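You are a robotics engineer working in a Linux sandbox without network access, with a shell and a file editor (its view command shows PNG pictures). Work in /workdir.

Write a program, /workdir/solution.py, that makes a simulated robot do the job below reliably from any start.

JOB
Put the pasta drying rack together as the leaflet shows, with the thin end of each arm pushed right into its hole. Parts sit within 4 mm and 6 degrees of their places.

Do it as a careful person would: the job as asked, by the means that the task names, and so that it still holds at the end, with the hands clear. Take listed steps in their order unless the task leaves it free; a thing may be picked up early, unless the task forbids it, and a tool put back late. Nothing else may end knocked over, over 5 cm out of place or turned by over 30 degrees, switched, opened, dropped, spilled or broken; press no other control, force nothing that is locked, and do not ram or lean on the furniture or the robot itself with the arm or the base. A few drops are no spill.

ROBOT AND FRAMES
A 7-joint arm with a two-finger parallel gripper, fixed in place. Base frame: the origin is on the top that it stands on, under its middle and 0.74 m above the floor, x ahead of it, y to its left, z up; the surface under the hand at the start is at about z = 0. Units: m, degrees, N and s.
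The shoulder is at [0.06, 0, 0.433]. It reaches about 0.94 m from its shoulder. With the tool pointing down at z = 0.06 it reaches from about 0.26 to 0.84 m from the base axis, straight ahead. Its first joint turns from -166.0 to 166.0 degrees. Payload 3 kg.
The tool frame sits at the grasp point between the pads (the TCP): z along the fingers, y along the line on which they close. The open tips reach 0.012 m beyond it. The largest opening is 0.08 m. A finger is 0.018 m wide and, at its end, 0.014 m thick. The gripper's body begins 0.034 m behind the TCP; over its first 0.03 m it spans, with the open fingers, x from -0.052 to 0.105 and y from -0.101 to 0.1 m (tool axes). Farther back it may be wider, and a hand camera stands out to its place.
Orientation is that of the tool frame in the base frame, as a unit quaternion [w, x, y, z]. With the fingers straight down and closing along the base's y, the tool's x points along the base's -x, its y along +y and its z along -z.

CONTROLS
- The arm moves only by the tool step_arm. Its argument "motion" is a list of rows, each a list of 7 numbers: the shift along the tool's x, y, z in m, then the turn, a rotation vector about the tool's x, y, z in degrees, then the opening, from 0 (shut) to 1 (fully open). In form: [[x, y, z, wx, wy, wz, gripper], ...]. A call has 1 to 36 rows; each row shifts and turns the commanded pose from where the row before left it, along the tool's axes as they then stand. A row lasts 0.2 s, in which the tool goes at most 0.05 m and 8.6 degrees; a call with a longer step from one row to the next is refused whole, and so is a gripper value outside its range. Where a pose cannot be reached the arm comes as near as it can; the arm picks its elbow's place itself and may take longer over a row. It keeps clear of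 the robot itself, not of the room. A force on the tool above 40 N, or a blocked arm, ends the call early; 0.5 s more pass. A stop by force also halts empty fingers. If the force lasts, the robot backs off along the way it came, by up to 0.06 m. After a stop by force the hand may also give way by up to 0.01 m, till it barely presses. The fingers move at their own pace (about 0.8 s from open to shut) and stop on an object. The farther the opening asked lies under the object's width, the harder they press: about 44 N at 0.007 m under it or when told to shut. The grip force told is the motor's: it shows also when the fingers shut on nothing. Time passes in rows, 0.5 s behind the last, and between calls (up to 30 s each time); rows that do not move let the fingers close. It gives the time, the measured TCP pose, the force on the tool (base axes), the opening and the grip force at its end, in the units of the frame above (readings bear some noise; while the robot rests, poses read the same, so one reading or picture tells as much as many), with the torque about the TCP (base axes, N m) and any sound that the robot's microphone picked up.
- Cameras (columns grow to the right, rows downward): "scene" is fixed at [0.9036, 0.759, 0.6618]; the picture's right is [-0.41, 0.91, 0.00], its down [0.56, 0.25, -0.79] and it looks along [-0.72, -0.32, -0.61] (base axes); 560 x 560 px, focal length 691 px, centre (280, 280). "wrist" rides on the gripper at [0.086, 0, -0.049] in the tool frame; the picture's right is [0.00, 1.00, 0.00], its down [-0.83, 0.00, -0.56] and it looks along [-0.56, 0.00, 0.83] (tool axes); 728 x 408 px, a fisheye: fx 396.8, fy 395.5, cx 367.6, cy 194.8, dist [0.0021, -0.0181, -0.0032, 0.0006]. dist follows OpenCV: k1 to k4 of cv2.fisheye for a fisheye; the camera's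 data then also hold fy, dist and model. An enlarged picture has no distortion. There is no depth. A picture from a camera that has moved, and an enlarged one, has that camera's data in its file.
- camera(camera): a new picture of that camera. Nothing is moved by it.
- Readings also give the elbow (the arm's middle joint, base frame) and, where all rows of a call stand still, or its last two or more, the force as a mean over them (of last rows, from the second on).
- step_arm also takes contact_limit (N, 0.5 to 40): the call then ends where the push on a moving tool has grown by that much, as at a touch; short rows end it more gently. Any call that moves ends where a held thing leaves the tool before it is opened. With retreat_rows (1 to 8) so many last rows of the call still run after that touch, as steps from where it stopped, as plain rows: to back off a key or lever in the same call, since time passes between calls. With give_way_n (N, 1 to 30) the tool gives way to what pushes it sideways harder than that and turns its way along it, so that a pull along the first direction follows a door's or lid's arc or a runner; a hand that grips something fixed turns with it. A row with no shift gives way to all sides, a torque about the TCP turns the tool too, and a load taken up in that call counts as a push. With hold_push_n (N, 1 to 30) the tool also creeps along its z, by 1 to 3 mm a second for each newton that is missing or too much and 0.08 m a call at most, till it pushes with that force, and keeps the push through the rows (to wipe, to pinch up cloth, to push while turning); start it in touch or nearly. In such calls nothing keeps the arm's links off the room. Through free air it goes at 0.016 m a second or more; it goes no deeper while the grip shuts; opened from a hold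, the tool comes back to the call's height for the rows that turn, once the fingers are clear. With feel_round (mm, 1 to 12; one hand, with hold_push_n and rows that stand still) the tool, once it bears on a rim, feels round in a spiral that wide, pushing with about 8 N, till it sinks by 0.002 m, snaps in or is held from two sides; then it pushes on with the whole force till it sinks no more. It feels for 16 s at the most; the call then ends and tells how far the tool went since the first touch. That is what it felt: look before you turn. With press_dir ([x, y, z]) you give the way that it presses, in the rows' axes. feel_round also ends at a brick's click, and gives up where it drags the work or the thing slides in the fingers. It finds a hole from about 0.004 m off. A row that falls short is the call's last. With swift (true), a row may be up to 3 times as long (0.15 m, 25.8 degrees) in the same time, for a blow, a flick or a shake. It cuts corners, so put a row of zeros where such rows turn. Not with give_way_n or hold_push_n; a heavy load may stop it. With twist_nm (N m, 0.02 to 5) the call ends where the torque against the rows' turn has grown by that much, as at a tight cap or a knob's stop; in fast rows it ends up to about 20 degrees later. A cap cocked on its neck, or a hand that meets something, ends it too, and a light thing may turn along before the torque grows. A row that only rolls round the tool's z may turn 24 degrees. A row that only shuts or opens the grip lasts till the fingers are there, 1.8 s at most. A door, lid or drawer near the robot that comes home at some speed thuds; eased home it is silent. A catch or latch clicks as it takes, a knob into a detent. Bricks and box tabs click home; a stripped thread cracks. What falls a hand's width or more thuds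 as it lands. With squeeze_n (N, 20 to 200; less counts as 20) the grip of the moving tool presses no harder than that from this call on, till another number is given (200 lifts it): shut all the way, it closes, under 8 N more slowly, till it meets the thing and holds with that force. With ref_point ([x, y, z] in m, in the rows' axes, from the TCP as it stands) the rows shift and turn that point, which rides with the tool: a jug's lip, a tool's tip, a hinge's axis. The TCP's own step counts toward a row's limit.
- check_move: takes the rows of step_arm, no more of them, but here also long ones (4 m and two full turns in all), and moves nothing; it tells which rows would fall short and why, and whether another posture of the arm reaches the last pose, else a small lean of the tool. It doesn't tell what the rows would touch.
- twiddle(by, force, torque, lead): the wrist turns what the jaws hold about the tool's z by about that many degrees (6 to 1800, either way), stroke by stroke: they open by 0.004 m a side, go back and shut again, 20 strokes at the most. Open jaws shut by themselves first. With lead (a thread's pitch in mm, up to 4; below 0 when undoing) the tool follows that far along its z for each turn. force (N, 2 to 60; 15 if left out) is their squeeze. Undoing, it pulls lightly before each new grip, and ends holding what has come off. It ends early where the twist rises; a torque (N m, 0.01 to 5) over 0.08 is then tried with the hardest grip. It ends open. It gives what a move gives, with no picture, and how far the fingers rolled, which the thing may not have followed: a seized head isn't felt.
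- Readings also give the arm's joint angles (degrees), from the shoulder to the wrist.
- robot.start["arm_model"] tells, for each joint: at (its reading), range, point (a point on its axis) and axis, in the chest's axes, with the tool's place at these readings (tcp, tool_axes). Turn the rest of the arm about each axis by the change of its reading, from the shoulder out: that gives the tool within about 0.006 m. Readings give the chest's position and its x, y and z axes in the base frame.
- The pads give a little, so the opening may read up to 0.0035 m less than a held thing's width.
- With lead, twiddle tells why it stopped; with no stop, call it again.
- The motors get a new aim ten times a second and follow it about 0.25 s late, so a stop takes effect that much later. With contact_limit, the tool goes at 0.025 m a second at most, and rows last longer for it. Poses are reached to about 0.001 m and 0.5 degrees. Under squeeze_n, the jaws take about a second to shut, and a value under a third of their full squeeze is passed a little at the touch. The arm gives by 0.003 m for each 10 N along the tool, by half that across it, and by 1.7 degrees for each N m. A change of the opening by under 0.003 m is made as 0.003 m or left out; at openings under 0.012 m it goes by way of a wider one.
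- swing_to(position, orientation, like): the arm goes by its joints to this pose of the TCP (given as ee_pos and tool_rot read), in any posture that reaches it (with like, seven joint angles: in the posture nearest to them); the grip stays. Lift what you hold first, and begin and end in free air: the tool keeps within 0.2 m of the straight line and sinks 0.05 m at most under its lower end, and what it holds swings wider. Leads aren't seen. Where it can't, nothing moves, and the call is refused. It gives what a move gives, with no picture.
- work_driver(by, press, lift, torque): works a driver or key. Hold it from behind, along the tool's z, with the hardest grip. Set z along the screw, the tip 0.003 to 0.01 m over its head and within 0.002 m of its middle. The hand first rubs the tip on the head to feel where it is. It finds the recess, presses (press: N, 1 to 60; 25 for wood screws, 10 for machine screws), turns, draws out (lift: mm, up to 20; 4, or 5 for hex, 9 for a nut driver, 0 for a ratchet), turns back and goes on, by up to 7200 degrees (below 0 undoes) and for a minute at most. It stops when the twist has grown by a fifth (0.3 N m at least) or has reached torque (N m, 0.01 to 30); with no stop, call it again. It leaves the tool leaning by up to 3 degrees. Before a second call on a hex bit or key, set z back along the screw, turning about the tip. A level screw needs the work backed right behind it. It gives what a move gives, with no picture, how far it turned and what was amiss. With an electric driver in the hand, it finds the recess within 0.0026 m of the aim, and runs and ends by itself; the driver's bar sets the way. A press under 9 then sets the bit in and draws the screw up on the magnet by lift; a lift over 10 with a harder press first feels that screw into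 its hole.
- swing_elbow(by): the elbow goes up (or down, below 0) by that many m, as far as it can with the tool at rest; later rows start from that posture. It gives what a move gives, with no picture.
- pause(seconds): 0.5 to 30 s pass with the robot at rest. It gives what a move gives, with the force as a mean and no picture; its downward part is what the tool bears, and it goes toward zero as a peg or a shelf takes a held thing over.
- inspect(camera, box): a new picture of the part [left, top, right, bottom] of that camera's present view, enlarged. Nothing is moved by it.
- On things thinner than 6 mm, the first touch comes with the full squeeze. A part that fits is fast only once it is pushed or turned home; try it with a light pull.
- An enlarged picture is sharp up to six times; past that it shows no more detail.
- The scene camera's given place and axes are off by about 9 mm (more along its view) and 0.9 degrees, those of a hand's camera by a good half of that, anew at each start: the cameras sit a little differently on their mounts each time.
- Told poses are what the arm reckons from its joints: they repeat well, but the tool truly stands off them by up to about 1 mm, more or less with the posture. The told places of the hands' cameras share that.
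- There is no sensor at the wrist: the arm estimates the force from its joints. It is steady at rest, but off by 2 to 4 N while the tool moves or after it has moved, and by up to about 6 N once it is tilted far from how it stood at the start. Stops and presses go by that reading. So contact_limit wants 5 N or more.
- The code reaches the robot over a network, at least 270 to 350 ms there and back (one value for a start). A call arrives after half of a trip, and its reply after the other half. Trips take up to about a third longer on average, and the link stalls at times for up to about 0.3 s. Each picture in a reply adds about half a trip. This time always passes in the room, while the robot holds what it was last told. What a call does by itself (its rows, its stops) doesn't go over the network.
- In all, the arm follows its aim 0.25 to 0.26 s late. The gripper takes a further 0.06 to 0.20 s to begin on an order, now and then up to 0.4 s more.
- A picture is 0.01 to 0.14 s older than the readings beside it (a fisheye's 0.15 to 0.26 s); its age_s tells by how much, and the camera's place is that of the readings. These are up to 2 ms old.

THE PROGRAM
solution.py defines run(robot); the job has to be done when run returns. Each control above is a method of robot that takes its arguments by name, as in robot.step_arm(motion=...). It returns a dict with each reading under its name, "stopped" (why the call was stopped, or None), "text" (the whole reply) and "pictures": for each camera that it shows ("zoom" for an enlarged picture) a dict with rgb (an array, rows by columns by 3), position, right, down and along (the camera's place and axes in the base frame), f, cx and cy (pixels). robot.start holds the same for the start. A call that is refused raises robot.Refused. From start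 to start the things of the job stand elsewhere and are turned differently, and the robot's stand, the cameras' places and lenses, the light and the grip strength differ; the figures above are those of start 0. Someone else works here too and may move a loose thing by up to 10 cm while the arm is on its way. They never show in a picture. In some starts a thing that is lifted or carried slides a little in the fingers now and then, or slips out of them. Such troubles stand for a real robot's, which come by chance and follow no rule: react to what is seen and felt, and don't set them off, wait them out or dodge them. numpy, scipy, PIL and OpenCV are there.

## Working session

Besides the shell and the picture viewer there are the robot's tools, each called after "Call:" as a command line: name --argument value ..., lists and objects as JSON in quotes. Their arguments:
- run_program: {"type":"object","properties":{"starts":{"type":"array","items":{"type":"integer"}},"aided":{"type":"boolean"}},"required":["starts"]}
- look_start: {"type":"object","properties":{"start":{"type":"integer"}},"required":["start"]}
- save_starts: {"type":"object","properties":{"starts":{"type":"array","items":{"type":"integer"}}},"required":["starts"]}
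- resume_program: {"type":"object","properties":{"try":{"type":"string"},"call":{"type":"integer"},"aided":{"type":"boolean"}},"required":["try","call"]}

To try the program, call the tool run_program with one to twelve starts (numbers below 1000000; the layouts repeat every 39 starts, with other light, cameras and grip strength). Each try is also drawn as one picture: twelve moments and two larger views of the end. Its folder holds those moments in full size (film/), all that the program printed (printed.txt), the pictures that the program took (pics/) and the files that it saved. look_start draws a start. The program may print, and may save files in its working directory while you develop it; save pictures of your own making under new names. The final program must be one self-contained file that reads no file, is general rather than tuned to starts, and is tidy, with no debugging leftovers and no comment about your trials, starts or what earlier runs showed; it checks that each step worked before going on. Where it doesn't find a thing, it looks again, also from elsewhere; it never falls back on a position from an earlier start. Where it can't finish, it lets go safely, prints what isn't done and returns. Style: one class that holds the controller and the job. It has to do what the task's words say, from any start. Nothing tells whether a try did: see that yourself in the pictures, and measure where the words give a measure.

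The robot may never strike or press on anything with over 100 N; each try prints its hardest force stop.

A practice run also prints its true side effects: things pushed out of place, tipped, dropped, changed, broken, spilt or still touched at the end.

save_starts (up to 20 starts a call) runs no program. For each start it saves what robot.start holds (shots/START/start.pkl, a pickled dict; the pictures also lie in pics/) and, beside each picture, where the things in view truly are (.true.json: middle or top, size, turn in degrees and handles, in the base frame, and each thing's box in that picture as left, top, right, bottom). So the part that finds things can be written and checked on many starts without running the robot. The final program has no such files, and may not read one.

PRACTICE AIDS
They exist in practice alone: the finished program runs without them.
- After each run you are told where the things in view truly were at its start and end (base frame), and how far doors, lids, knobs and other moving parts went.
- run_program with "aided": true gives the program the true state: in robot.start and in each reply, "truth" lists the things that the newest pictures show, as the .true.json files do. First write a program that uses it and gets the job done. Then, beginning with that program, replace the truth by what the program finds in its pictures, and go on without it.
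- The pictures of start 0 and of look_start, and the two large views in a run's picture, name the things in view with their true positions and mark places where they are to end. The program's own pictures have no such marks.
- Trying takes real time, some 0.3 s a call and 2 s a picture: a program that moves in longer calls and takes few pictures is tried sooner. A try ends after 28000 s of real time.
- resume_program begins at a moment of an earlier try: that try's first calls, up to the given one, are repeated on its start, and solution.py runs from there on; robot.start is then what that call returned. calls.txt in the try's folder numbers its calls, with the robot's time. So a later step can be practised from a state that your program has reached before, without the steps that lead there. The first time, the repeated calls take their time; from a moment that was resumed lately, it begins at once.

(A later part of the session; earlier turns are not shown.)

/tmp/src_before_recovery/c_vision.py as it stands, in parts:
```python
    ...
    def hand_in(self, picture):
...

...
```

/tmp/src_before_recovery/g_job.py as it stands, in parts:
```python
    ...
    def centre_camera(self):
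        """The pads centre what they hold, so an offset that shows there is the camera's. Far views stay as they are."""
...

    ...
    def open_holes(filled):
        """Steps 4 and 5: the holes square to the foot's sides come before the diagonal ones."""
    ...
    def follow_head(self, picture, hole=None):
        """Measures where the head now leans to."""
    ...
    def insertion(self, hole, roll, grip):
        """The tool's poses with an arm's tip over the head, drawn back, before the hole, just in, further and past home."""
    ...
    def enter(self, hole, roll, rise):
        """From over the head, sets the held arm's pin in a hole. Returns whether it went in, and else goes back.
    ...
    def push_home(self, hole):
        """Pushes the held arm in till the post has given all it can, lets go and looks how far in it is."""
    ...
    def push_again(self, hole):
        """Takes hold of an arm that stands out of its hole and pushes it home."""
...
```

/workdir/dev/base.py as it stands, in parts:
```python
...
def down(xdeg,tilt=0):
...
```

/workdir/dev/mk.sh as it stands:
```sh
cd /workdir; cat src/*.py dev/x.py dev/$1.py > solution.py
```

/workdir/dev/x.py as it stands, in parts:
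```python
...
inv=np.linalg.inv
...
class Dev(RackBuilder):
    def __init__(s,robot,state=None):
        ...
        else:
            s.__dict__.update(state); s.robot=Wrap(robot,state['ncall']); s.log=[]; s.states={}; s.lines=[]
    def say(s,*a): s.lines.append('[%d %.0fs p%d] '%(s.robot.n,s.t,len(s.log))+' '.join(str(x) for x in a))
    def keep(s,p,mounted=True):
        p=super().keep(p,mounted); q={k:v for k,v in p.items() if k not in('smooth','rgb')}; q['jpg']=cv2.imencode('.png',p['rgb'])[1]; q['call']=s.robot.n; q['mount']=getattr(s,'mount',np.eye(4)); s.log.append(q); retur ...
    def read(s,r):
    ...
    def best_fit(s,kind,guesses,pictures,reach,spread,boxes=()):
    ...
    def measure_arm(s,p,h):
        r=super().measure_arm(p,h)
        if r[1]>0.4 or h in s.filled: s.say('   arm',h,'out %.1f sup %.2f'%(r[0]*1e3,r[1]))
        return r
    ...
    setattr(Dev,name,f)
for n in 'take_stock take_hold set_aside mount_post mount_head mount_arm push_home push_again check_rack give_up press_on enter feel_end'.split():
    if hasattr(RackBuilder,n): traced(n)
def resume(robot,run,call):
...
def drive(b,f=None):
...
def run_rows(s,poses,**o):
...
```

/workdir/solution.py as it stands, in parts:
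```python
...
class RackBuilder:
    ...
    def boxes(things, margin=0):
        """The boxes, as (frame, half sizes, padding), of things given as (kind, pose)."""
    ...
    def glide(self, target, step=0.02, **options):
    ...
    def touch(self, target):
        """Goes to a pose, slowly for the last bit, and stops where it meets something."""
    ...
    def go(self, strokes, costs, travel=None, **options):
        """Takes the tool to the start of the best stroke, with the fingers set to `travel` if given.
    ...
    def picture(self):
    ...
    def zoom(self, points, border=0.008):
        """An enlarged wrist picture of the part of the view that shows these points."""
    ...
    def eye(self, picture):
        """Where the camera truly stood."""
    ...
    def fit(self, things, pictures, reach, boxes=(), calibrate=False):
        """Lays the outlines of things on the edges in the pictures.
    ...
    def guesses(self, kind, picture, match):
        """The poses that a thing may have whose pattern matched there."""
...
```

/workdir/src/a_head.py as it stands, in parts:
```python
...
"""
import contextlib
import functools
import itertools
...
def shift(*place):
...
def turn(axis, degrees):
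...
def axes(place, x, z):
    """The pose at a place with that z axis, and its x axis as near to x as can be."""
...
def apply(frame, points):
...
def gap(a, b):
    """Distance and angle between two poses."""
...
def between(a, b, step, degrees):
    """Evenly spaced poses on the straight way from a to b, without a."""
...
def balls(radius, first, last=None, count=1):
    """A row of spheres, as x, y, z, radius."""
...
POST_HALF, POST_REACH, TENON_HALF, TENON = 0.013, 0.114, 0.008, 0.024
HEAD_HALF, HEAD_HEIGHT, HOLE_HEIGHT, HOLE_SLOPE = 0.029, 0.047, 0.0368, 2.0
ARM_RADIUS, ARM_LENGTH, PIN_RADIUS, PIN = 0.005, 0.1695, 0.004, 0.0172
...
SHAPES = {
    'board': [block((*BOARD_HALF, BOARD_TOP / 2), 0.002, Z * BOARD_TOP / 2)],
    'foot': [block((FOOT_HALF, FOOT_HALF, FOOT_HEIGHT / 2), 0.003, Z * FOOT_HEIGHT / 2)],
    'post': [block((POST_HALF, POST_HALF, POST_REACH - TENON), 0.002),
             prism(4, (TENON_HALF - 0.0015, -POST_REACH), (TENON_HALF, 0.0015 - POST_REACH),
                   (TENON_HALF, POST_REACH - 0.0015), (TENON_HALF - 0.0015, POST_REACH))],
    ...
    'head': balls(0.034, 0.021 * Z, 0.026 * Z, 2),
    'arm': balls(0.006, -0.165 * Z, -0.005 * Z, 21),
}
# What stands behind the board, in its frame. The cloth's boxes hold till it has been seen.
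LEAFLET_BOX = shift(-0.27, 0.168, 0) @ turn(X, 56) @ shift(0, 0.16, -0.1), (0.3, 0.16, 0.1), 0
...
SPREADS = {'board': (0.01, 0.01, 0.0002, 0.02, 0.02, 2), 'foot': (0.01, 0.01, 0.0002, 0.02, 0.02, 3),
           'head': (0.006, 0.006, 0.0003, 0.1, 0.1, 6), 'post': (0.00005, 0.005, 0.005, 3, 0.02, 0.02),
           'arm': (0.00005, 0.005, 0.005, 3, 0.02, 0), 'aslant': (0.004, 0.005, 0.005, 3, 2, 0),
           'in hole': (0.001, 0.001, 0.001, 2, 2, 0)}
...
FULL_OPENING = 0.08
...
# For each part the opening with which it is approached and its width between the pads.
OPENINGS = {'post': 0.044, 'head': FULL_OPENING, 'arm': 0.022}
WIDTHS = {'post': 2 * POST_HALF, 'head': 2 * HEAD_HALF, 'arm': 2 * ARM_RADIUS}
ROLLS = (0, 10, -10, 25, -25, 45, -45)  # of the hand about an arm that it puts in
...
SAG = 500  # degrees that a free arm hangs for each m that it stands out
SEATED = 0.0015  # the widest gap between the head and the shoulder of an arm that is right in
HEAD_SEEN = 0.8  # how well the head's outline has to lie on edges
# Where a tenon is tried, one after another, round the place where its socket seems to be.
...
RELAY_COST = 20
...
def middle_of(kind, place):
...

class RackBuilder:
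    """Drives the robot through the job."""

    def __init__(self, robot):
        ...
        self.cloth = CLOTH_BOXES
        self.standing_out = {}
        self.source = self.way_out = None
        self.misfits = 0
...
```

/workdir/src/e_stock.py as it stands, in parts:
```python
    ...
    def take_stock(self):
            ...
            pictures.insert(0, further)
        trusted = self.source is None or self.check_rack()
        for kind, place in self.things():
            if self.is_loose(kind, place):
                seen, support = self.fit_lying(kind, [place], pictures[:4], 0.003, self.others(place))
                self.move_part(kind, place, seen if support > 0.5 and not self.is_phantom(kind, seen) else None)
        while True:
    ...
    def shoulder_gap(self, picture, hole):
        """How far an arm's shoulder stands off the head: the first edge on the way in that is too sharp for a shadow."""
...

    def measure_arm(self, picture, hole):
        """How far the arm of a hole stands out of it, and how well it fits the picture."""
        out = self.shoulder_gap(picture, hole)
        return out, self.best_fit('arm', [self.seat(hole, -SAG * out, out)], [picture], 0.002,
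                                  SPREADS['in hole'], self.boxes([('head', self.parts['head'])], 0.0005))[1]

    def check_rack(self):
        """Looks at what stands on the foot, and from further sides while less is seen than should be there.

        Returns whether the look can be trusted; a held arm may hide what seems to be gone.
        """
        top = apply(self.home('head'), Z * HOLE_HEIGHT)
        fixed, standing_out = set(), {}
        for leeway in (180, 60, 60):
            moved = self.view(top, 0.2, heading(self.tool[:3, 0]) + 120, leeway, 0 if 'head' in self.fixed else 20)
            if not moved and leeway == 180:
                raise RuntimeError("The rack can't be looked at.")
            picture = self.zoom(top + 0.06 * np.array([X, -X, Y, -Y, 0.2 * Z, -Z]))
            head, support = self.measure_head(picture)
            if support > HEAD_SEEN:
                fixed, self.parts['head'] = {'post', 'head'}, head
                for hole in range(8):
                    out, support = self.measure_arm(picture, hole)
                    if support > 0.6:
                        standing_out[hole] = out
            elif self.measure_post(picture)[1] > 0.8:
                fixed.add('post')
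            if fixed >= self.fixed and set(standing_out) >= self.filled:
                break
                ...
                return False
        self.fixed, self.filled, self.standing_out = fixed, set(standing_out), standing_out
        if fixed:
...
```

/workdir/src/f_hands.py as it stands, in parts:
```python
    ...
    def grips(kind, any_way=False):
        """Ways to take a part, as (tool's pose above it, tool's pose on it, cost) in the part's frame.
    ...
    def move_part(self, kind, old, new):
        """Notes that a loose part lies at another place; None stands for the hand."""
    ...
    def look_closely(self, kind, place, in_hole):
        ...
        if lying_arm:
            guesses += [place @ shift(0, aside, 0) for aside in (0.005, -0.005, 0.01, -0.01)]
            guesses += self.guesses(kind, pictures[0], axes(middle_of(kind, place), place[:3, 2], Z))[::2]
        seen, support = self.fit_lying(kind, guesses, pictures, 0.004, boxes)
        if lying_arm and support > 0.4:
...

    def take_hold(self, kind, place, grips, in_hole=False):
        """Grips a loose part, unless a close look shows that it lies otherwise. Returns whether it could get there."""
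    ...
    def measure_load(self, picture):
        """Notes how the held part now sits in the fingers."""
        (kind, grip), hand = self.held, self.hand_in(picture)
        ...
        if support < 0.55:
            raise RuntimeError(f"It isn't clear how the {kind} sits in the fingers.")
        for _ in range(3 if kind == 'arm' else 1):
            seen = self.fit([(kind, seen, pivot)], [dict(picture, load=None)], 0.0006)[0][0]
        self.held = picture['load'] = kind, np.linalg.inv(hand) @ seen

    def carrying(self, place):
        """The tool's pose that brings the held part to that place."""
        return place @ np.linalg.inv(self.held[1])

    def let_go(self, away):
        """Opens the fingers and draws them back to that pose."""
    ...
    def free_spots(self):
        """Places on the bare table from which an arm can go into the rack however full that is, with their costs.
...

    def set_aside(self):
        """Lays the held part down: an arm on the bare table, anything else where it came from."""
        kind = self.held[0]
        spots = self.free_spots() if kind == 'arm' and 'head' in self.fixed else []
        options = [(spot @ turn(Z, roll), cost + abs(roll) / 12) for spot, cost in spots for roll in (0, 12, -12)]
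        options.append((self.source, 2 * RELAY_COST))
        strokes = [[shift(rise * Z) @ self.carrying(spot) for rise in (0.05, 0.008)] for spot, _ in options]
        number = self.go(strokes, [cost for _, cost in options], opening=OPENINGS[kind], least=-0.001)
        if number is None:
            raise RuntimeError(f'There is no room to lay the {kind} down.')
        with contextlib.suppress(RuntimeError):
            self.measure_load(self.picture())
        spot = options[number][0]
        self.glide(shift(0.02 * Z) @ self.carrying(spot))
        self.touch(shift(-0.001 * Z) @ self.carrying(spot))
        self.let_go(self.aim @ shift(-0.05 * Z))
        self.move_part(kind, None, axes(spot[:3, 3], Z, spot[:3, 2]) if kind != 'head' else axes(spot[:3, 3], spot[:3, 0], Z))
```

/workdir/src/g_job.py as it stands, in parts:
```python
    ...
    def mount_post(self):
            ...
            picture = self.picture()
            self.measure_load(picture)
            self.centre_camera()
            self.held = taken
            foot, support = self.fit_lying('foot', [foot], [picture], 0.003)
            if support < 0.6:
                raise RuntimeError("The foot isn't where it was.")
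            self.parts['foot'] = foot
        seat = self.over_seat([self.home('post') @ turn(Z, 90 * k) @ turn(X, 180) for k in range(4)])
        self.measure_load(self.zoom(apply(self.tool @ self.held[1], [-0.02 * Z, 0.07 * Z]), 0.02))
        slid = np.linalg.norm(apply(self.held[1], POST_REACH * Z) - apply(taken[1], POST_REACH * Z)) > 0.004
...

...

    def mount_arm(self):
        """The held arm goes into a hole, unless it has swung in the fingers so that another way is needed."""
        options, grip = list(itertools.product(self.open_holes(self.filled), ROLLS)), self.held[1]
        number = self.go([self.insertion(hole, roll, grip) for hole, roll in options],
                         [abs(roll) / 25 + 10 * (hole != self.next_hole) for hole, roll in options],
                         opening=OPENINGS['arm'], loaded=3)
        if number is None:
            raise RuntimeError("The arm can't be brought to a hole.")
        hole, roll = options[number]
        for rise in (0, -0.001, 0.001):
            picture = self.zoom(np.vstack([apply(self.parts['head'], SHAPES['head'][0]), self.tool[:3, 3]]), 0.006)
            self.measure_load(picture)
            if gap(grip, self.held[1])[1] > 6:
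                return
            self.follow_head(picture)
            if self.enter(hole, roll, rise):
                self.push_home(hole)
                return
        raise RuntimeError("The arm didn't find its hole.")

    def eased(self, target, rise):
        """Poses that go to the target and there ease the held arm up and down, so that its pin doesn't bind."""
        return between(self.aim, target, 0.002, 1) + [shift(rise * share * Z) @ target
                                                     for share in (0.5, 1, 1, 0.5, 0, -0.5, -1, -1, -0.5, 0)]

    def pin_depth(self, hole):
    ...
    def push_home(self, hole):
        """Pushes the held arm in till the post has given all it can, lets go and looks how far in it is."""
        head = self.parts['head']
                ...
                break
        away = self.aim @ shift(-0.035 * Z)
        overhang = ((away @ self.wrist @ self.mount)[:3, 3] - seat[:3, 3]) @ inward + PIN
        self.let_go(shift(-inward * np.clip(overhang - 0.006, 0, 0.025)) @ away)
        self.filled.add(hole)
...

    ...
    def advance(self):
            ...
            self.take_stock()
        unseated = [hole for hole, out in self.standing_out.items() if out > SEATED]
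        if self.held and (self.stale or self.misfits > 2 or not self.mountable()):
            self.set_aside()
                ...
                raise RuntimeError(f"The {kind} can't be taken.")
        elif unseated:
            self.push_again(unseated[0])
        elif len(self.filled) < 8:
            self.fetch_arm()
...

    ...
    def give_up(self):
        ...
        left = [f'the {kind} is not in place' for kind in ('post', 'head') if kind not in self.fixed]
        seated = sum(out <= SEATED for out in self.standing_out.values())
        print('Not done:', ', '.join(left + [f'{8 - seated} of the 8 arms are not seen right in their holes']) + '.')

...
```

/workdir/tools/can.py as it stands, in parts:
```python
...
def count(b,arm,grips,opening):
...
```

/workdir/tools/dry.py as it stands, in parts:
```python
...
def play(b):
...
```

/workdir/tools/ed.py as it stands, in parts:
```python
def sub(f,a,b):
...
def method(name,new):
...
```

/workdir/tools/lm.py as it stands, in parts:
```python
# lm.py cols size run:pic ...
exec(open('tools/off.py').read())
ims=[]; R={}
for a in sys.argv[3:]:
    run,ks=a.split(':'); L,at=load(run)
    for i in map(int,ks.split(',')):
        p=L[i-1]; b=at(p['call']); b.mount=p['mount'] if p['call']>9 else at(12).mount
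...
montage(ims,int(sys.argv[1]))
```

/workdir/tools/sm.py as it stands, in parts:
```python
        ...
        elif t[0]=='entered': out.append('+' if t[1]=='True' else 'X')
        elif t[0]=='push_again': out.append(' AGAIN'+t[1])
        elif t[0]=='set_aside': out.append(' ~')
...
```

View /workdir/runs/034_start43/film.png

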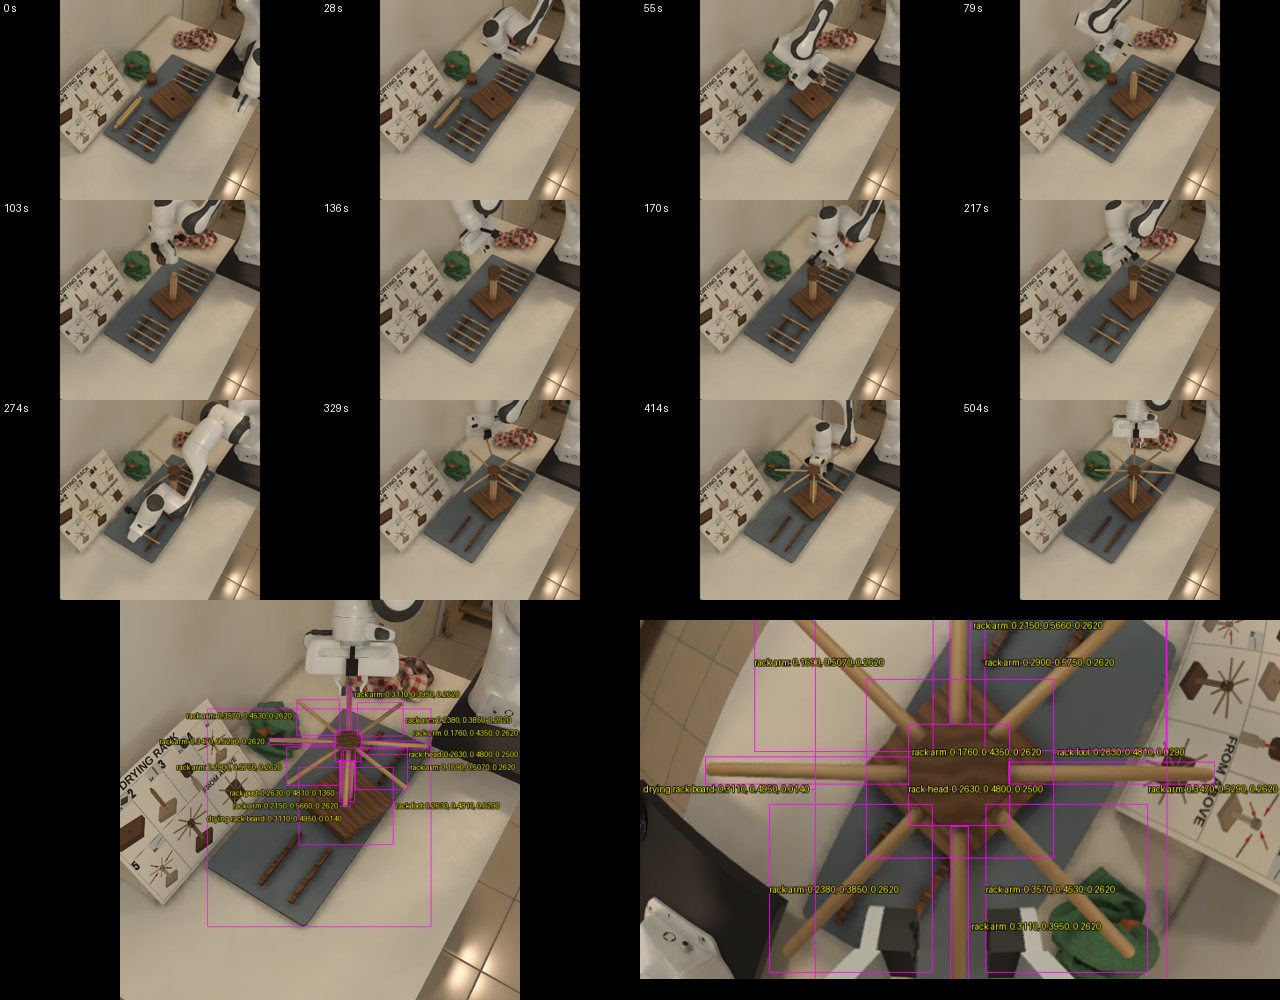

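```bash
cd /workdir && cp -r src bak/src_034 && cat > /tmp/e1.py <<'E'
exec(open('/workdir/tools/ed.py').read())
sub('src/a_head.py',"""    'arm': balls(0.006, -0.165 * Z, -0.005 * Z, 21),
}""","""    'arm': balls(0.006, -0.165 * Z, -0.005 * Z, 21),
    'hanging arm': [ball for angle in range(-100, 11, 10) for ball in balls(0.014, 0 * Z, turn(Y, angle)[:3, 2] / 6.5, 7)],
}""")
sub('src/a_head.py',"""OPENINGS = {'post': 0.044, 'head': FULL_OPENING, 'arm': 0.022}
WIDTHS = {'post': 2 * POST_HALF, 'head': 2 * HEAD_HALF, 'arm': 2 * ARM_RADIUS}""",
"""OPENINGS = {'post': 0.044, 'head': FULL_OPENING, 'arm': 0.022, 'hanging arm': 0.022}
WIDTHS = {'post': 2 * POST_HALF, 'head': 2 * HEAD_HALF, 'arm': 2 * ARM_RADIUS, 'hanging arm': 2 * PIN_RADIUS}""")
sub('src/a_head.py',"""HEAD_SEEN =""","""STRAIGHT = 1.4  # how far an arm may point aside within the play of its hole
HEAD_SEEN =""")
sub('src/a_head.py',"""class RackBuilder:""","""def swivel(degrees):
    \"\"\"How an arm moves, in its own frame, as it turns aside in its hole.\"\"\"
    return shift(-Z * PIN / 2) @ turn(X, degrees) @ shift(Z * PIN / 2)


class RackBuilder:""")
sub('src/a_head.py',"""        self.standing_out = {}
""","""        self.seating = {}
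        self.straightened = []
""")
method('measure_arm','''
    def measure_arm(self, picture, hole):
        """How far the arm of a hole stands out of it and points aside, and how well that fits the picture."""
        out, masks = self.shoulder_gap(picture, hole), self.boxes([('head', self.parts['head'])], 0.0005)
        straight = self.seat(hole, -SAG * out, out)
        arm, support = self.best_fit('arm', [straight @ swivel(yaw) for yaw in (0, 2, -2, 4, -4)], [picture], 0.002,
                                     SPREADS['in hole'], masks)
        arm = self.fit([('arm', arm, SPREADS['in hole'])], [picture], 0.0006, masks)[0][0]
        aside = middle_of('arm', np.linalg.inv(straight) @ arm)[1]
        return (out, np.degrees(2 * aside / (ARM_LENGTH - PIN))), support
''')
sub('src/e_stock.py',"fixed, standing_out = set(), {}","fixed, seating = set(), {}")
sub('src/e_stock.py',"""                    out, support = self.measure_arm(picture, hole)
                    if support > 0.6:
                        standing_out[hole] = out""","""                    seen, support = self.measure_arm(picture, hole)
                    if support > 0.6:
                        seating[hole] = seen""")
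sub('src/e_stock.py',"set(standing_out) >= self.filled","set(seating) >= self.filled")
sub('src/e_stock.py',"self.fixed, self.filled, self.standing_out = fixed, set(standing_out), standing_out","self.fixed, self.filled, self.seating = fixed, set(seating), seating")
sub('src/f_hands.py',"""            guesses += [place @ shift(0, aside, 0) for aside in (0.005, -0.005, 0.01, -0.01)]
            guesses += self.guesses(kind, pictures[0], axes(middle_of(kind, place), place[:3, 2], Z))[::2]
""","""            guesses += [place @ shift(0, side * 0.005 * k, 0) for k in range(1, 6) for side in (1, -1)]
            guesses += self.guesses(kind, pictures[0], axes(middle_of(kind, place), place[:3, 2], Z))[::2]
        elif in_hole:
            guesses += [place @ swivel(yaw) for yaw in (2, -2, 4, -4)]
""")
method('set_aside','''
    def set_aside(self):
        """Lays the held part down: an arm on the bare table, anything else where it came from."""
        kind = self.held[0]
        spots = self.free_spots() if kind not in ('post', 'head') and 'head' in self.fixed else []
        options = [(spot @ turn(Z, roll), cost + abs(roll) / 12) for spot, cost in spots for roll in (0, 12, -12)]
        options.append((self.source, 2 * RELAY_COST))
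        strokes = [[shift(rise * Z) @ self.carrying(spot) for rise in (0.05, 0.008)] for spot, _ in options]
        number = None if kind == 'hanging arm' else self.go(
            strokes, [cost for _, cost in options], opening=OPENINGS[kind], least=-0.001)
        if number is None:
            self.shed(spots)
            return
        with contextlib.suppress(RuntimeError):
            self.measure_load(self.picture())
        spot = options[number][0]
        self.glide(shift(0.02 * Z) @ self.carrying(spot))
        self.touch(shift(-0.001 * Z) @ self.carrying(spot))
        self.glide(shift(0.008 * abs(self.aim[2, 1]) * Z) @ self.aim)
        self.let_go(self.aim @ shift(-0.05 * Z))
        level = (spot[:3, 0], Z) if kind == 'head' else (Z, spot[:3, 2])
        self.move_part(kind, None, axes(spot[:3, 3], *level))

    def shed(self, spots):
        """Lowers an arm aslant, however it hangs in the fingers, till the table has turned it flat, and lets go."""
        strokes = [[spot @ axes(height * X - 0.02 * Z, Z, -X) @ turn(Y, pitch)
                    for height, pitch in ((0.19, -35), (0.06, -35), (0.012, 5))] for spot, _ in spots]
        number = self.go(strokes, [cost for _, cost in spots], opening=OPENINGS['arm'])
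        if number is None:
            raise RuntimeError(f'There is no room to lay the {self.held[0]} down.')
        high, low, flat = strokes[number]
        self.run_rows(between(high, low, 0.005, 2) + between(low, flat, 0.005, 2), contact_limit=10)
        self.let_go(shift(0.06 * Z) @ self.aim)
        self.stale = True
''')
sub('src/g_job.py',"""            self.measure_load(picture)
            if gap(grip, self.held[1])[1] > 6:""","""            try:
                self.measure_load(picture)
            except RuntimeError:
                self.held = 'hanging arm', np.eye(4)
                self.glide(self.insertion(hole, roll, grip)[1])
                raise
            if gap(grip, self.held[1])[1] > 6:""")
sub('src/g_job.py',"""        away = self.aim @ shift(-0.035 * Z)
        overhang = ((away @ self.wrist @ self.mount)[:3, 3] - seat[:3, 3]) @ inward + PIN
""","""        self.leave_arm(hole)

    def leave_arm(self, hole):
        \"\"\"Lets go of the arm in a hole and looks how it sits there.\"\"\"
        away, seat = self.aim @ shift(-0.035 * Z), self.seat(hole, 0)
        inward = seat[:3, 2]
        overhang = ((away @ self.wrist @ self.mount)[:3, 3] - seat[:3, 3]) @ inward + PIN
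""")
sub('src/g_job.py',"Pushes the held arm in till the post has given all it can, lets go and looks how far in it is.","Pushes the held arm in till the post has given all it can, and leaves it there.")
sub('src/g_job.py',"""        out, support = self.measure_arm(picture, hole)
        if support < 0.6:
            raise RuntimeError("The arm didn't stay in its hole.")
        self.standing_out[hole] = out
""","""        seen, support = self.measure_arm(picture, hole)
        if support < 0.6:
            raise RuntimeError("The arm didn't stay in its hole.")
        self.seating[hole] = seen
""")
method('push_again','''
    def grip_in_hole(self, hole):
        """Takes hold of the arm that sticks in a hole."""
        out, yaw = self.seating.pop(hole)
        arm = self.seat(hole, -SAG * out, out) @ swivel(yaw)
        self.filled.remove(hole)
        self.move_part('arm', None, arm)
        if not (self.take_hold('arm', arm, self.grips('arm'), in_hole=True) and self.held):
            raise RuntimeError("An arm on the rack can't be reached.")

    def straighten(self, hole):
        """Turns an arm back to the middle of its play."""
        yaw = self.seating[hole][1]
        self.straightened.append(hole)
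        self.grip_in_hole(hole)
        self.glide(self.carrying(self.aim @ self.held[1] @ swivel(-yaw)), 0.001)
        self.leave_arm(hole)
''')
sub('src/g_job.py',"""        unseated = [hole for hole, out in self.standing_out.items() if out > SEATED]
""","")
sub('src/g_job.py',"""        elif unseated:
            self.push_again(unseated[0])
""","""        elif self.unseated():
            hole = self.unseated()[0]
            self.grip_in_hole(hole)
            self.push_home(hole)
""")
sub('src/g_job.py',"""            self.check_rack()
            self.stale = len(self.filled) < 8
            return not self.stale and max(self.standing_out.values()) <= SEATED
        return False
""","""            return self.finish()
        return False

    def unseated(self):
        return [hole for hole, (out, _) in self.seating.items() if out > SEATED]

    def finish(self):
        \"\"\"Looks the whole rack over and straightens what has crept aside. Returns whether all was right.\"\"\"
        self.check_rack()
        if len(self.filled) < 8:
            raise RuntimeError('An arm has left its hole.')
        if self.unseated():
            return False
        askew = [hole for hole, (_, yaw) in self.seating.items()
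                 if abs(yaw) > STRAIGHT and self.straightened.count(hole) < 2]
        for hole in askew:
            self.straighten(hole)
        return not askew
""")
sub('src/g_job.py',"seated = sum(out <= SEATED for out in self.standing_out.values())","seated = len(self.seating) - len(self.unseated())")
sub('dev/x.py',"'out %.1f sup %.2f'%(r[0]*1e3,r[1])","'out %.1f yaw %.1f sup %.2f'%(r[0][0]*1e3,r[0][1],r[1])")
sub('dev/x.py',"push_again check_rack","grip_in_hole straighten shed check_rack")
sub('dev/x.py',"s.log=[]; s.states={}; s.lines=[]\n    def say","s.log=[]; s.states={}; s.lines=[]\n            if 'seating' not in state: s.seating={h:(o,0) for h,o in s.standing_out.items()}; s.straightened=[]\n    def say")
sub('tools/sm.py',"elif t[0]=='push_again': out.append(' AGAIN'+t[1])","elif t[0]in('push_again','grip_in_hole'): out.append(' AGAIN'+t[1])\n        elif t[0] in('straighten','shed'): out.append(' '+t[0][:4].upper())")
E
python /tmp/e1.py && grep -n standing_out src/*.py; cat > dev/g1.py <<'E'
def run(robot):
    b=resume(robot,'034_start85',200); drive(b)
E
sh dev/mk.sh g1; python -c "import ast;ast.parse(open('solution.py').read())"; head -3 runs/034_start85/calls.txt
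```

```text
1 0.2 s camera
2 4.2 s step_arm
3 7.1 s swing_to
```

Call:
resume_program --try "034_start85" --call 200 --aided true

```text
start 85: the program ran to its end; ended at 748 s after 127 calls; force stops 0; side effects: none; picture: runs/035_start85/film.png
truly, at the start (base frame, m): rack foot middle [0.199, -0.514, 0.029], turned -86.0 degrees; rack post middle [0.364, -0.333, 0.025], turned -3.0 degrees; rack head middle [0.385, -0.503, 0.036], turned -84.0 degrees; rack arm middle [0.214, -0.359, 0.029], turned -180.0 degrees; rack arm middle [0.214, -0.314, 0.029], turned -180.0 degrees; rack arm middle [0.213, -0.269, 0.029], turned -180.0 degrees; rack arm middle [0.213, -0.224, 0.029], turned -180.0 degrees; rack arm middle [0.215, -0.649, 0.029], turned -180.0 degrees; rack arm middle [0.216, -0.694, 0.029], turned -180.0 degrees; rack arm middle [0.216, -0.739, 0.029], turned -180.0 degrees; rack arm middle [0.216, -0.784, 0.029], turned -180.0 degrees; drying rack leaflet middle [0.53, -0.3, 0.133], turned -90.0 degrees
truly, at the end (base frame, m): rack foot middle [0.198, -0.513, 0.029], turned -86.0 degrees; rack post middle [0.198, -0.513, 0.136], turned 6.0 degrees; rack head middle [0.198, -0.513, 0.25], turned -81.0 degrees; rack arm middle [0.278, -0.57, 0.262], turned -35.0 degrees; rack arm middle [0.12, -0.453, 0.262], turned 142.0 degrees; rack arm middle [-0.08, -0.581, 0.005], turned 91.0 degrees; rack arm middle [0.142, -0.593, 0.262], turned -125.0 degrees; rack arm middle [0.211, -0.61, 0.262], turned -83.0 degrees; rack arm middle [0.296, -0.491, 0.261], turned 14.0 degrees; rack arm middle [0.184, -0.416, 0.262], turned 98.0 degrees; rack arm middle [0.101, -0.527, 0.262], turned -172.0 degrees; drying rack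 board middle [0.26, -0.503, 0.014], turned -90.0 degrees
[203] The arm can't be brought to a hole.
[213] The rack can't be looked at.
[222] The rack can't be looked at.
[231] The rack can't be looked at.
[241] The rack can't be looked at.
[250] The rack can't be looked at.
[260] The rack can't be looked at.
[269] The rack can't be looked at.
[278] The rack can't be looked at.
[288] The rack can't be looked at.
[297] The rack can't be looked at.
[306] The rack can't be looked at.
[315] The rack can't be looked at.
[324] The rack can't be looked at.
The arm slipped out of the fingers.
Not done: 1 of the 8 arms are not seen right in their holes.
refused [] calls 327 time 747.2 cpu 34
```

```bash
cd /workdir && cut -c1-170 runs/035_start85/trace.txt | head -24;  cut -c1-170 runs/035_start85/trace.txt | tail -12; python tools/lm.py 3 300 035_start85:1,2,3,4,5,6
```

```text
[200 506s p0] mount_arm
[203 514s p1]    fit measure_load arm 0.04 [-0.9 -0.   0.   0.   1.1 -0. ]
[203 514s p1]    fit measure_load arm 0.49 [40.9 -0.7 -6.4 -0.  36.2  0. ]
[203 514s p1]    fit measure_load arm 0.49 [ 0.  -0.   0.1  0.   0.2 -0. ]
[203 514s p1]    fit measure_load arm 0.89 [33.9  1.2 -6.1 -0.3 26.4  0.1]
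[203 514s p1] mount_arm
[203 514s p1] SETBACK The arm can't be brought to a hole.
[203 514s p1] take_stock
[213 531s p4] check_rack
[213 531s p4] SETBACK The rack can't be looked at.
[213 531s p4] take_stock
[222 547s p7] check_rack
[222 547s p7] SETBACK The rack can't be looked at.
[222 547s p7] take_stock
[231 563s p10] check_rack
[231 563s p10] SETBACK The rack can't be looked at.
[231 563s p10] take_stock
[241 581s p13] check_rack
[241 581s p13] SETBACK The rack can't be looked at.
[241 581s p13] take_stock
[250 597s p16] check_rack
[250 597s p16] SETBACK The rack can't be looked at.
[250 597s p16] take_stock
[260 614s p19] check_rack
[306 699s p34] check_rack
[306 699s p34] SETBACK The rack can't be looked at.
[306 699s p34] take_stock
[315 716s p37] check_rack
[315 716s p37] SETBACK The rack can't be looked at.
[315 716s p37] take_stock
[324 732s p40] check_rack
[324 732s p40] SETBACK The rack can't be looked at.
[324 732s p40] give_up
[324 732s p40] set_aside
[324 732s p40] shed
[327 747s p40]    stop the held thing left the tool; the commanded pose is now the measured o z 195.2 F [0.7, -1.0, 0.9] w 0.0 
```

View /workdir/out/a.png

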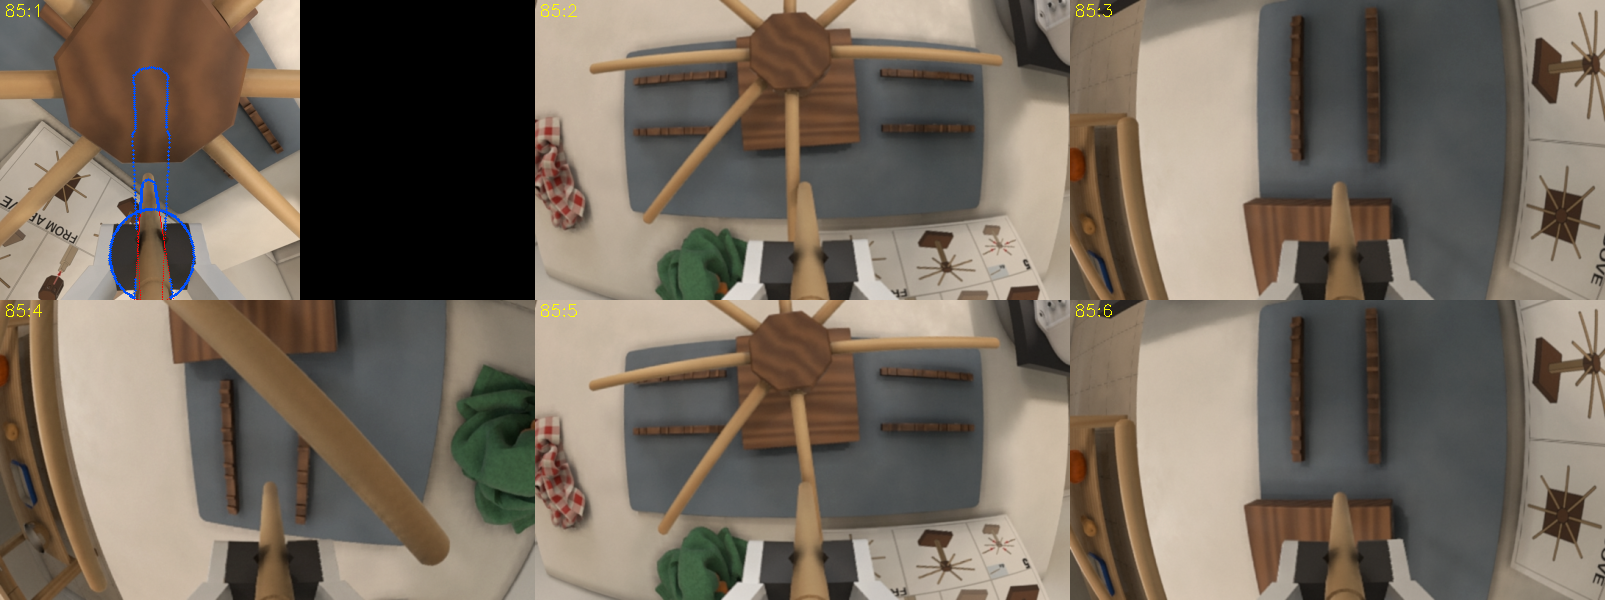

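```bash
cd /workdir && sed -n 201,224p runs/035_start85/calls.txt | cut -c1-100 | tr '\n' ';'; python - <<'E'
exec(open('tools/off.py').read())
L,at=load('035_start85')
T=pickle.load(open('runs/035_start85/truth.pkl','rb'))
for n,k,t in T[:8]: print(n,k,[(x[0][5:],x[1],x[2]) for x in t if x[0]!='rack arm' or x[1][2]>0.2 and abs(x[1][2]-0.262)>0.002])
b=at(203); print(six(np.eye(4),b.held[1]), b.held[1].round(3))
print('head',b.parts['head'][:3,3])
for i in range(6):
    p=L[i]; h=b.hand_in(p); print(i+1,p['call'],h[:3,3].round(3),h[:3,2].round(2),'cam',b.eye(p)[:3,3].round(3))
E
```

```text
201 510.3 s swing_to;202 513.8 s swing_to;203 514.2 s inspect;204 518.1 s swing_to;205 520.1 s swing_to;206 520.5 s camera;207 523.4 s swing_to;208 524.8 s swing_to;209 525.2 s camera;210 527.7 s swing_to;211 529.4 s swing_to;212 531.2 s swing_to;213 531.6 s camera;214 535.5 s swing_to;215 537.2 s swing_to;216 537.6 s camera;217 539.9 s swing_to;218 542.0 s swing_to;219 542.4 s camera;220 544.8 s swing_to;221 547.2 s swing_to;222 547.6 s camera;223 551.2 s swing_to;224 553.6 s swing_to;201 swing_to [('foot', [0.198, -0.513, 0.029], -86.0), ('post', [0.198, -0.513, 0.136], 4.0), ('head', [0.198, -0.514, 0.25], -86.0), ('arm', [0.387, -0.332, 0.288], -22.0)]
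202 swing_to [('foot', [0.198, -0.513, 0.029], -86.0), ('post', [0.198, -0.513, 0.136], 4.0), ('head', [0.198, -0.514, 0.25], -86.0), ('arm', [0.247, -0.458, 0.257], 48.0)]
203 inspect [('foot', [0.198, -0.513, 0.029], -86.0), ('post', [0.198, -0.513, 0.136], 4.0), ('head', [0.198, -0.514, 0.25], -86.0), ('arm', [0.247, -0.458, 0.257], 48.0)]
204 swing_to [('foot', [0.198, -0.513, 0.029], -86.0), ('post', [0.198, -0.513, 0.136], 4.0), ('head', [0.198, -0.514, 0.25], -86.0), ('arm', [0.256, -0.473, 0.355], 47.0)]
205 swing_to [('foot', [0.198, -0.513, 0.029], -86.0), ('post', [0.198, -0.513, 0.136], 4.0), ('head', [0.198, -0.513, 0.25], -88.0), ('arm', [0.297, -0.503, 0.348], -17.0)]
206 camera [('foot', [0.198, -0.513, 0.029], -86.0), ('post', [0.198, -0.513, 0.136], 4.0), ('head', [0.198, -0.513, 0.25], -88.0), ('arm', [0.297, -0.503, 0.349], -16.0)]
207 swing_to [('foot', [0.198, -0.513, 0.029], -86.0), ('post', [0.198, -0.513, 0.136], 4.0), ('head', [0.198, -0.513, 0.25], -88.0), ('arm', [0.296, -0.438, 0.355], -122.0)]
208 swing_to [('foot', [0.198, -0.513, 0.029], -86.0), ('post', [0.198, -0.513, 0.136], 4.0), ('head', [0.198, -0.513, 0.25], -88.0), ('arm', [0.272, -0.381, 0.212], -175.0)]
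[ 38.282   0.51  -56.667  -0.118 149.006   0.448] [[-0.857 -0.003  0.515  0.038]
 [ 0.     1.     0.006  0.001]
 [-0.515  0.005 -0.857 -0.057]
 [ 0.     0.     0.     1.   ]]
head [ 0.198 -0.514  0.226]
1 203 [ 0.233 -0.473  0.298] [ 0.  0. -1.] cam [ 0.179 -0.537  0.343]
2 206 [ 0.3   -0.503  0.394] [-0.5  -0.   -0.87] cam [ 0.25  -0.504  0.475]
3 209 [ 0.284 -0.383  0.256] [-0.23  0.5  -0.84] cam [ 0.303 -0.333  0.335]
4 213 [ 0.285 -0.658  0.26 ] [-0.25  0.25 -0.93] cam [ 0.301 -0.589  0.323]
5 216 [ 0.3   -0.502  0.395] [-0.5  -0.   -0.87] cam [ 0.251 -0.504  0.476]
6 219 [ 0.283 -0.383  0.256] [-0.23  0.5  -0.84] cam [ 0.303 -0.334  0.334]
```

```bash
cd /workdir && cat > /tmp/e2.py <<'E'
exec(open('/workdir/tools/ed.py').read())
method('mount_arm','''
    def mount_arm(self):
        """The held arm goes into a hole, unless it has swung in the fingers so that another way is needed."""
        options, grip = list(itertools.product(self.open_holes(self.filled), ROLLS)), self.held[1]
        number = self.go([self.insertion(hole, roll, grip) for hole, roll in options],
                         [abs(roll) / 25 + 10 * (hole != self.next_hole) for hole, roll in options],
                         opening=OPENINGS['arm'], loaded=3)
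        if number is None:
            self.next_hole = None
            return
        hole, roll = options[number]
        for rise in (0, -0.001, 0.001):
            picture = self.zoom(np.vstack([apply(self.parts['head'], SHAPES['head'][0]), self.tool[:3, 3]]), 0.006)
            if not self.measure_load(picture) or self.held[1][2, 2] < -0.5:
                self.held = 'hanging arm', np.eye(4)
                self.glide(self.insertion(hole, roll, grip)[1])
                raise RuntimeError('The arm has swung down in the fingers.')
            if gap(grip, self.held[1])[1] > 6:
                return
            self.follow_head(picture)
            if self.enter(hole, roll, rise):
                self.push_home(hole)
                return
        raise RuntimeError("The arm didn't find its hole.")
''')
sub('src/f_hands.py','''"""Notes how the held part now sits in the fingers."""''','''"""Notes how the held part now sits in the fingers. Returns whether that could be seen."""''')
sub('src/f_hands.py','''            raise RuntimeError(f"It isn't clear how the {kind} sits in the fingers.")
''','''            return False
''')
sub('src/f_hands.py','''        self.held = picture['load'] = kind, np.linalg.inv(hand) @ seen
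''','''        self.held = picture['load'] = kind, np.linalg.inv(hand) @ seen
        return True

    def check_load(self, picture):
        if not self.measure_load(picture):
            raise RuntimeError(f"It isn't clear how the {self.held[0]} sits in the fingers.")
''')
sub('src/f_hands.py','''        with contextlib.suppress(RuntimeError):
            self.measure_load(self.picture())
''','''        self.measure_load(self.picture())
''')
sub('src/a_head.py','import contextlib\n','')
sub('src/g_job.py','''            self.measure_load(picture)
            self.centre_camera()''','''            self.check_load(picture)
            self.centre_camera()''')
sub('src/g_job.py','self.measure_load(self.zoom(','self.check_load(self.zoom(')
sub('src/g_job.py','''            self.measure_load(picture)
            post, support''','''            self.check_load(picture)
            post, support''')
sub('src/e_stock.py','''            if not moved and leeway == 180:
                raise RuntimeError("The rack can't be looked at.")
''','''            if not moved and leeway == 180:
                if self.held:
                    return False
                raise RuntimeError("The rack can't be looked at.")
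''')
E
python /tmp/e2.py; sh dev/mk.sh g1; python -c "import ast;ast.parse(open('solution.py').read())"
```

```text
(no output)
```

Call:
resume_program --try "034_start85" --call 200 --aided true

```text
start 85: the program ran to its end; ended at 618 s after 48 calls; force stops 0; side effects: none; picture: runs/036_start85/film.png
truly, at the start (base frame, m): rack foot middle [0.199, -0.514, 0.029], turned -86.0 degrees; rack post middle [0.364, -0.333, 0.025], turned -3.0 degrees; rack head middle [0.385, -0.503, 0.036], turned -84.0 degrees; rack arm middle [0.214, -0.359, 0.029], turned -180.0 degrees; rack arm middle [0.214, -0.314, 0.029], turned -180.0 degrees; rack arm middle [0.213, -0.269, 0.029], turned -180.0 degrees; rack arm middle [0.213, -0.224, 0.029], turned -180.0 degrees; rack arm middle [0.215, -0.649, 0.029], turned -180.0 degrees; rack arm middle [0.216, -0.694, 0.029], turned -180.0 degrees; rack arm middle [0.216, -0.739, 0.029], turned -180.0 degrees; rack arm middle [0.216, -0.784, 0.029], turned -180.0 degrees; drying rack leaflet middle [0.53, -0.3, 0.133], turned -90.0 degrees
truly, at the end (base frame, m): rack foot middle [0.198, -0.513, 0.029], turned -86.0 degrees; rack post middle [0.198, -0.513, 0.136], turned 6.0 degrees; rack head middle [0.198, -0.513, 0.25], turned -82.0 degrees; rack arm middle [0.276, -0.571, 0.262], turned -37.0 degrees; rack arm middle [0.12, -0.454, 0.262], turned 143.0 degrees; rack arm middle [0.256, -0.434, 0.262], turned 53.0 degrees; rack arm middle [0.139, -0.591, 0.262], turned -127.0 degrees; rack arm middle [0.21, -0.61, 0.262], turned -83.0 degrees; rack arm middle [0.295, -0.499, 0.262], turned 8.0 degrees; rack arm middle [0.183, -0.415, 0.262], turned 99.0 degrees; rack arm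 middle [0.101, -0.526, 0.262], turned -172.0 degrees; drying rack board middle [0.26, -0.503, 0.014], turned -90.0 degrees
The rack is put together.
refused [] calls 248 time 617.0 cpu 26
```

```bash
cd /workdir && cut -c1-150 runs/036_start85/trace.txt | grep -v "fit " | head -70; python - <<'E'
import pickle
T=pickle.load(open('runs/036_start85/truth.pkl','rb'))
last=None
for n,k,t in T:
    s=[(x[0][5:],x[1],x[2]) for x in t if x[0] in('rack head','rack post')]
    if s!=last and len(s)==2: print(n,k,s); last=s
E
```

```text
[200 506s p0] mount_arm
[203 514s p1] enter 3 0 0
[206 523s p2]    depth 7.0 tip vs rest [  0.3  -0.2 -10.4]
[206 523s p2]    entered True
[206 523s p2] push_home 3
[208 529s p3]    depth 13.4 tip vs rest [ 0.4 -0.4  4.2]
[210 535s p4]    depth 15.3 tip vs rest [ 1.1 -0.4  6.9]
[212 540s p5]    depth 18.1 tip vs rest [ 1.2 -0.3  8.5]
[215 546s p6]    arm 3 out 0.0 yaw 0.5 sup 0.98
[215 546s p6] check_rack
[217 551s p7]    arm 0 out 0.0 yaw -3.3 sup 0.98
[217 551s p7]    arm 1 out 0.0 yaw -1.6 sup 0.98
[217 551s p7]    arm 2 out 0.0 yaw -0.2 sup 0.98
[217 551s p7]    arm 3 out 0.0 yaw 0.4 sup 0.97
[217 551s p7]    arm 4 out 0.0 yaw 0.9 sup 0.95
[217 551s p7]    arm 5 out 0.0 yaw -0.4 sup 0.96
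[217 551s p7]    arm 6 out 0.0 yaw -0.6 sup 0.90
[217 551s p7]    arm 7 out 0.0 yaw -1.0 sup 0.97
[217 551s p7] straighten 0
[217 551s p7] grip_in_hole 0
[217 551s p7] take_hold arm
[222 566s p8]    held True 0.0092 [63.  0. 23.  0. 72.  0.] [ 0.11 -0.06  0.26]
[226 571s p9]    arm 0 out 0.0 yaw -2.6 sup 0.98
[226 571s p9] straighten 1
[226 571s p9] grip_in_hole 1
[226 571s p9] take_hold arm
[231 584s p10]    held True 0.0092 [63.  0. 23.  0. 72.  0.] [0.07 0.01 0.26]
[235 589s p11]    arm 1 out 0.0 yaw 0.2 sup 0.98
[235 589s p11] check_rack
[237 594s p12]    arm 0 out 0.0 yaw -2.7 sup 0.97
[237 594s p12]    arm 1 out 0.0 yaw 0.2 sup 0.93
[237 594s p12]    arm 2 out 0.0 yaw -0.2 sup 0.97
[237 594s p12]    arm 3 out 0.0 yaw 0.4 sup 0.95
[237 594s p12]    arm 4 out 0.0 yaw 0.8 sup 0.95
[237 594s p12]    arm 5 out 0.0 yaw -0.5 sup 0.97
[237 594s p12]    arm 6 out 0.0 yaw -0.6 sup 0.91
[237 594s p12]    arm 7 out 0.0 yaw -0.9 sup 0.94
[237 594s p12] straighten 0
[237 594s p12] grip_in_hole 0
[237 594s p12] take_hold arm
[242 608s p13]    held True 0.0092 [62.  0. 23.  0. 72.  0.] [ 0.11 -0.06  0.26]
[246 613s p14]    arm 0 out 0.0 yaw -1.8 sup 0.99
[246 613s p14] check_rack
[248 617s p15]    arm 0 out 0.0 yaw -1.8 sup 0.98
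[248 617s p15]    arm 1 out 0.0 yaw 0.2 sup 0.95
[248 617s p15]    arm 2 out 0.0 yaw -0.2 sup 0.98
[248 617s p15]    arm 3 out 0.0 yaw 0.4 sup 0.96
[248 617s p15]    arm 4 out 0.0 yaw 0.8 sup 0.96
[248 617s p15]    arm 5 out 0.0 yaw -0.5 sup 0.95
[248 617s p15]    arm 6 out 0.0 yaw -0.5 sup 0.86
[248 617s p15]    arm 7 out 0.0 yaw -0.8 sup 0.93
201 swing_to [('post', [0.198, -0.513, 0.136], 4.0), ('head', [0.198, -0.514, 0.25], -86.0)]
205 step_arm [('post', [0.198, -0.513, 0.136], 4.0), ('head', [0.198, -0.513, 0.25], -86.0)]
207 step_arm [('post', [0.196, -0.516, 0.137], 4.0), ('head', [0.193, -0.52, 0.25], -86.0)]
209 step_arm [('post', [0.196, -0.517, 0.137], 4.0), ('head', [0.192, -0.521, 0.251], -86.0)]
211 step_arm [('post', [0.196, -0.516, 0.137], 4.0), ('head', [0.193, -0.52, 0.251], -86.0)]
212 inspect [('post', [0.196, -0.517, 0.137], 4.0), ('head', [0.193, -0.52, 0.251], -86.0)]
213 step_arm [('post', [0.198, -0.513, 0.136], 4.0), ('head', [0.198, -0.512, 0.25], -86.0)]
214 step_arm [('post', [0.198, -0.513, 0.136], 4.0), ('head', [0.198, -0.513, 0.25], -86.0)]
223 step_arm [('post', [0.198, -0.513, 0.136], 5.0), ('head', [0.198, -0.513, 0.25], -84.0)]
231 step_arm [('post', [0.198, -0.513, 0.136], 5.0), ('head', [0.198, -0.513, 0.25], -83.0)]
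243 step_arm [('post', [0.198, -0.513, 0.136], 6.0), ('head', [0.198, -0.513, 0.25], -82.0)]
```

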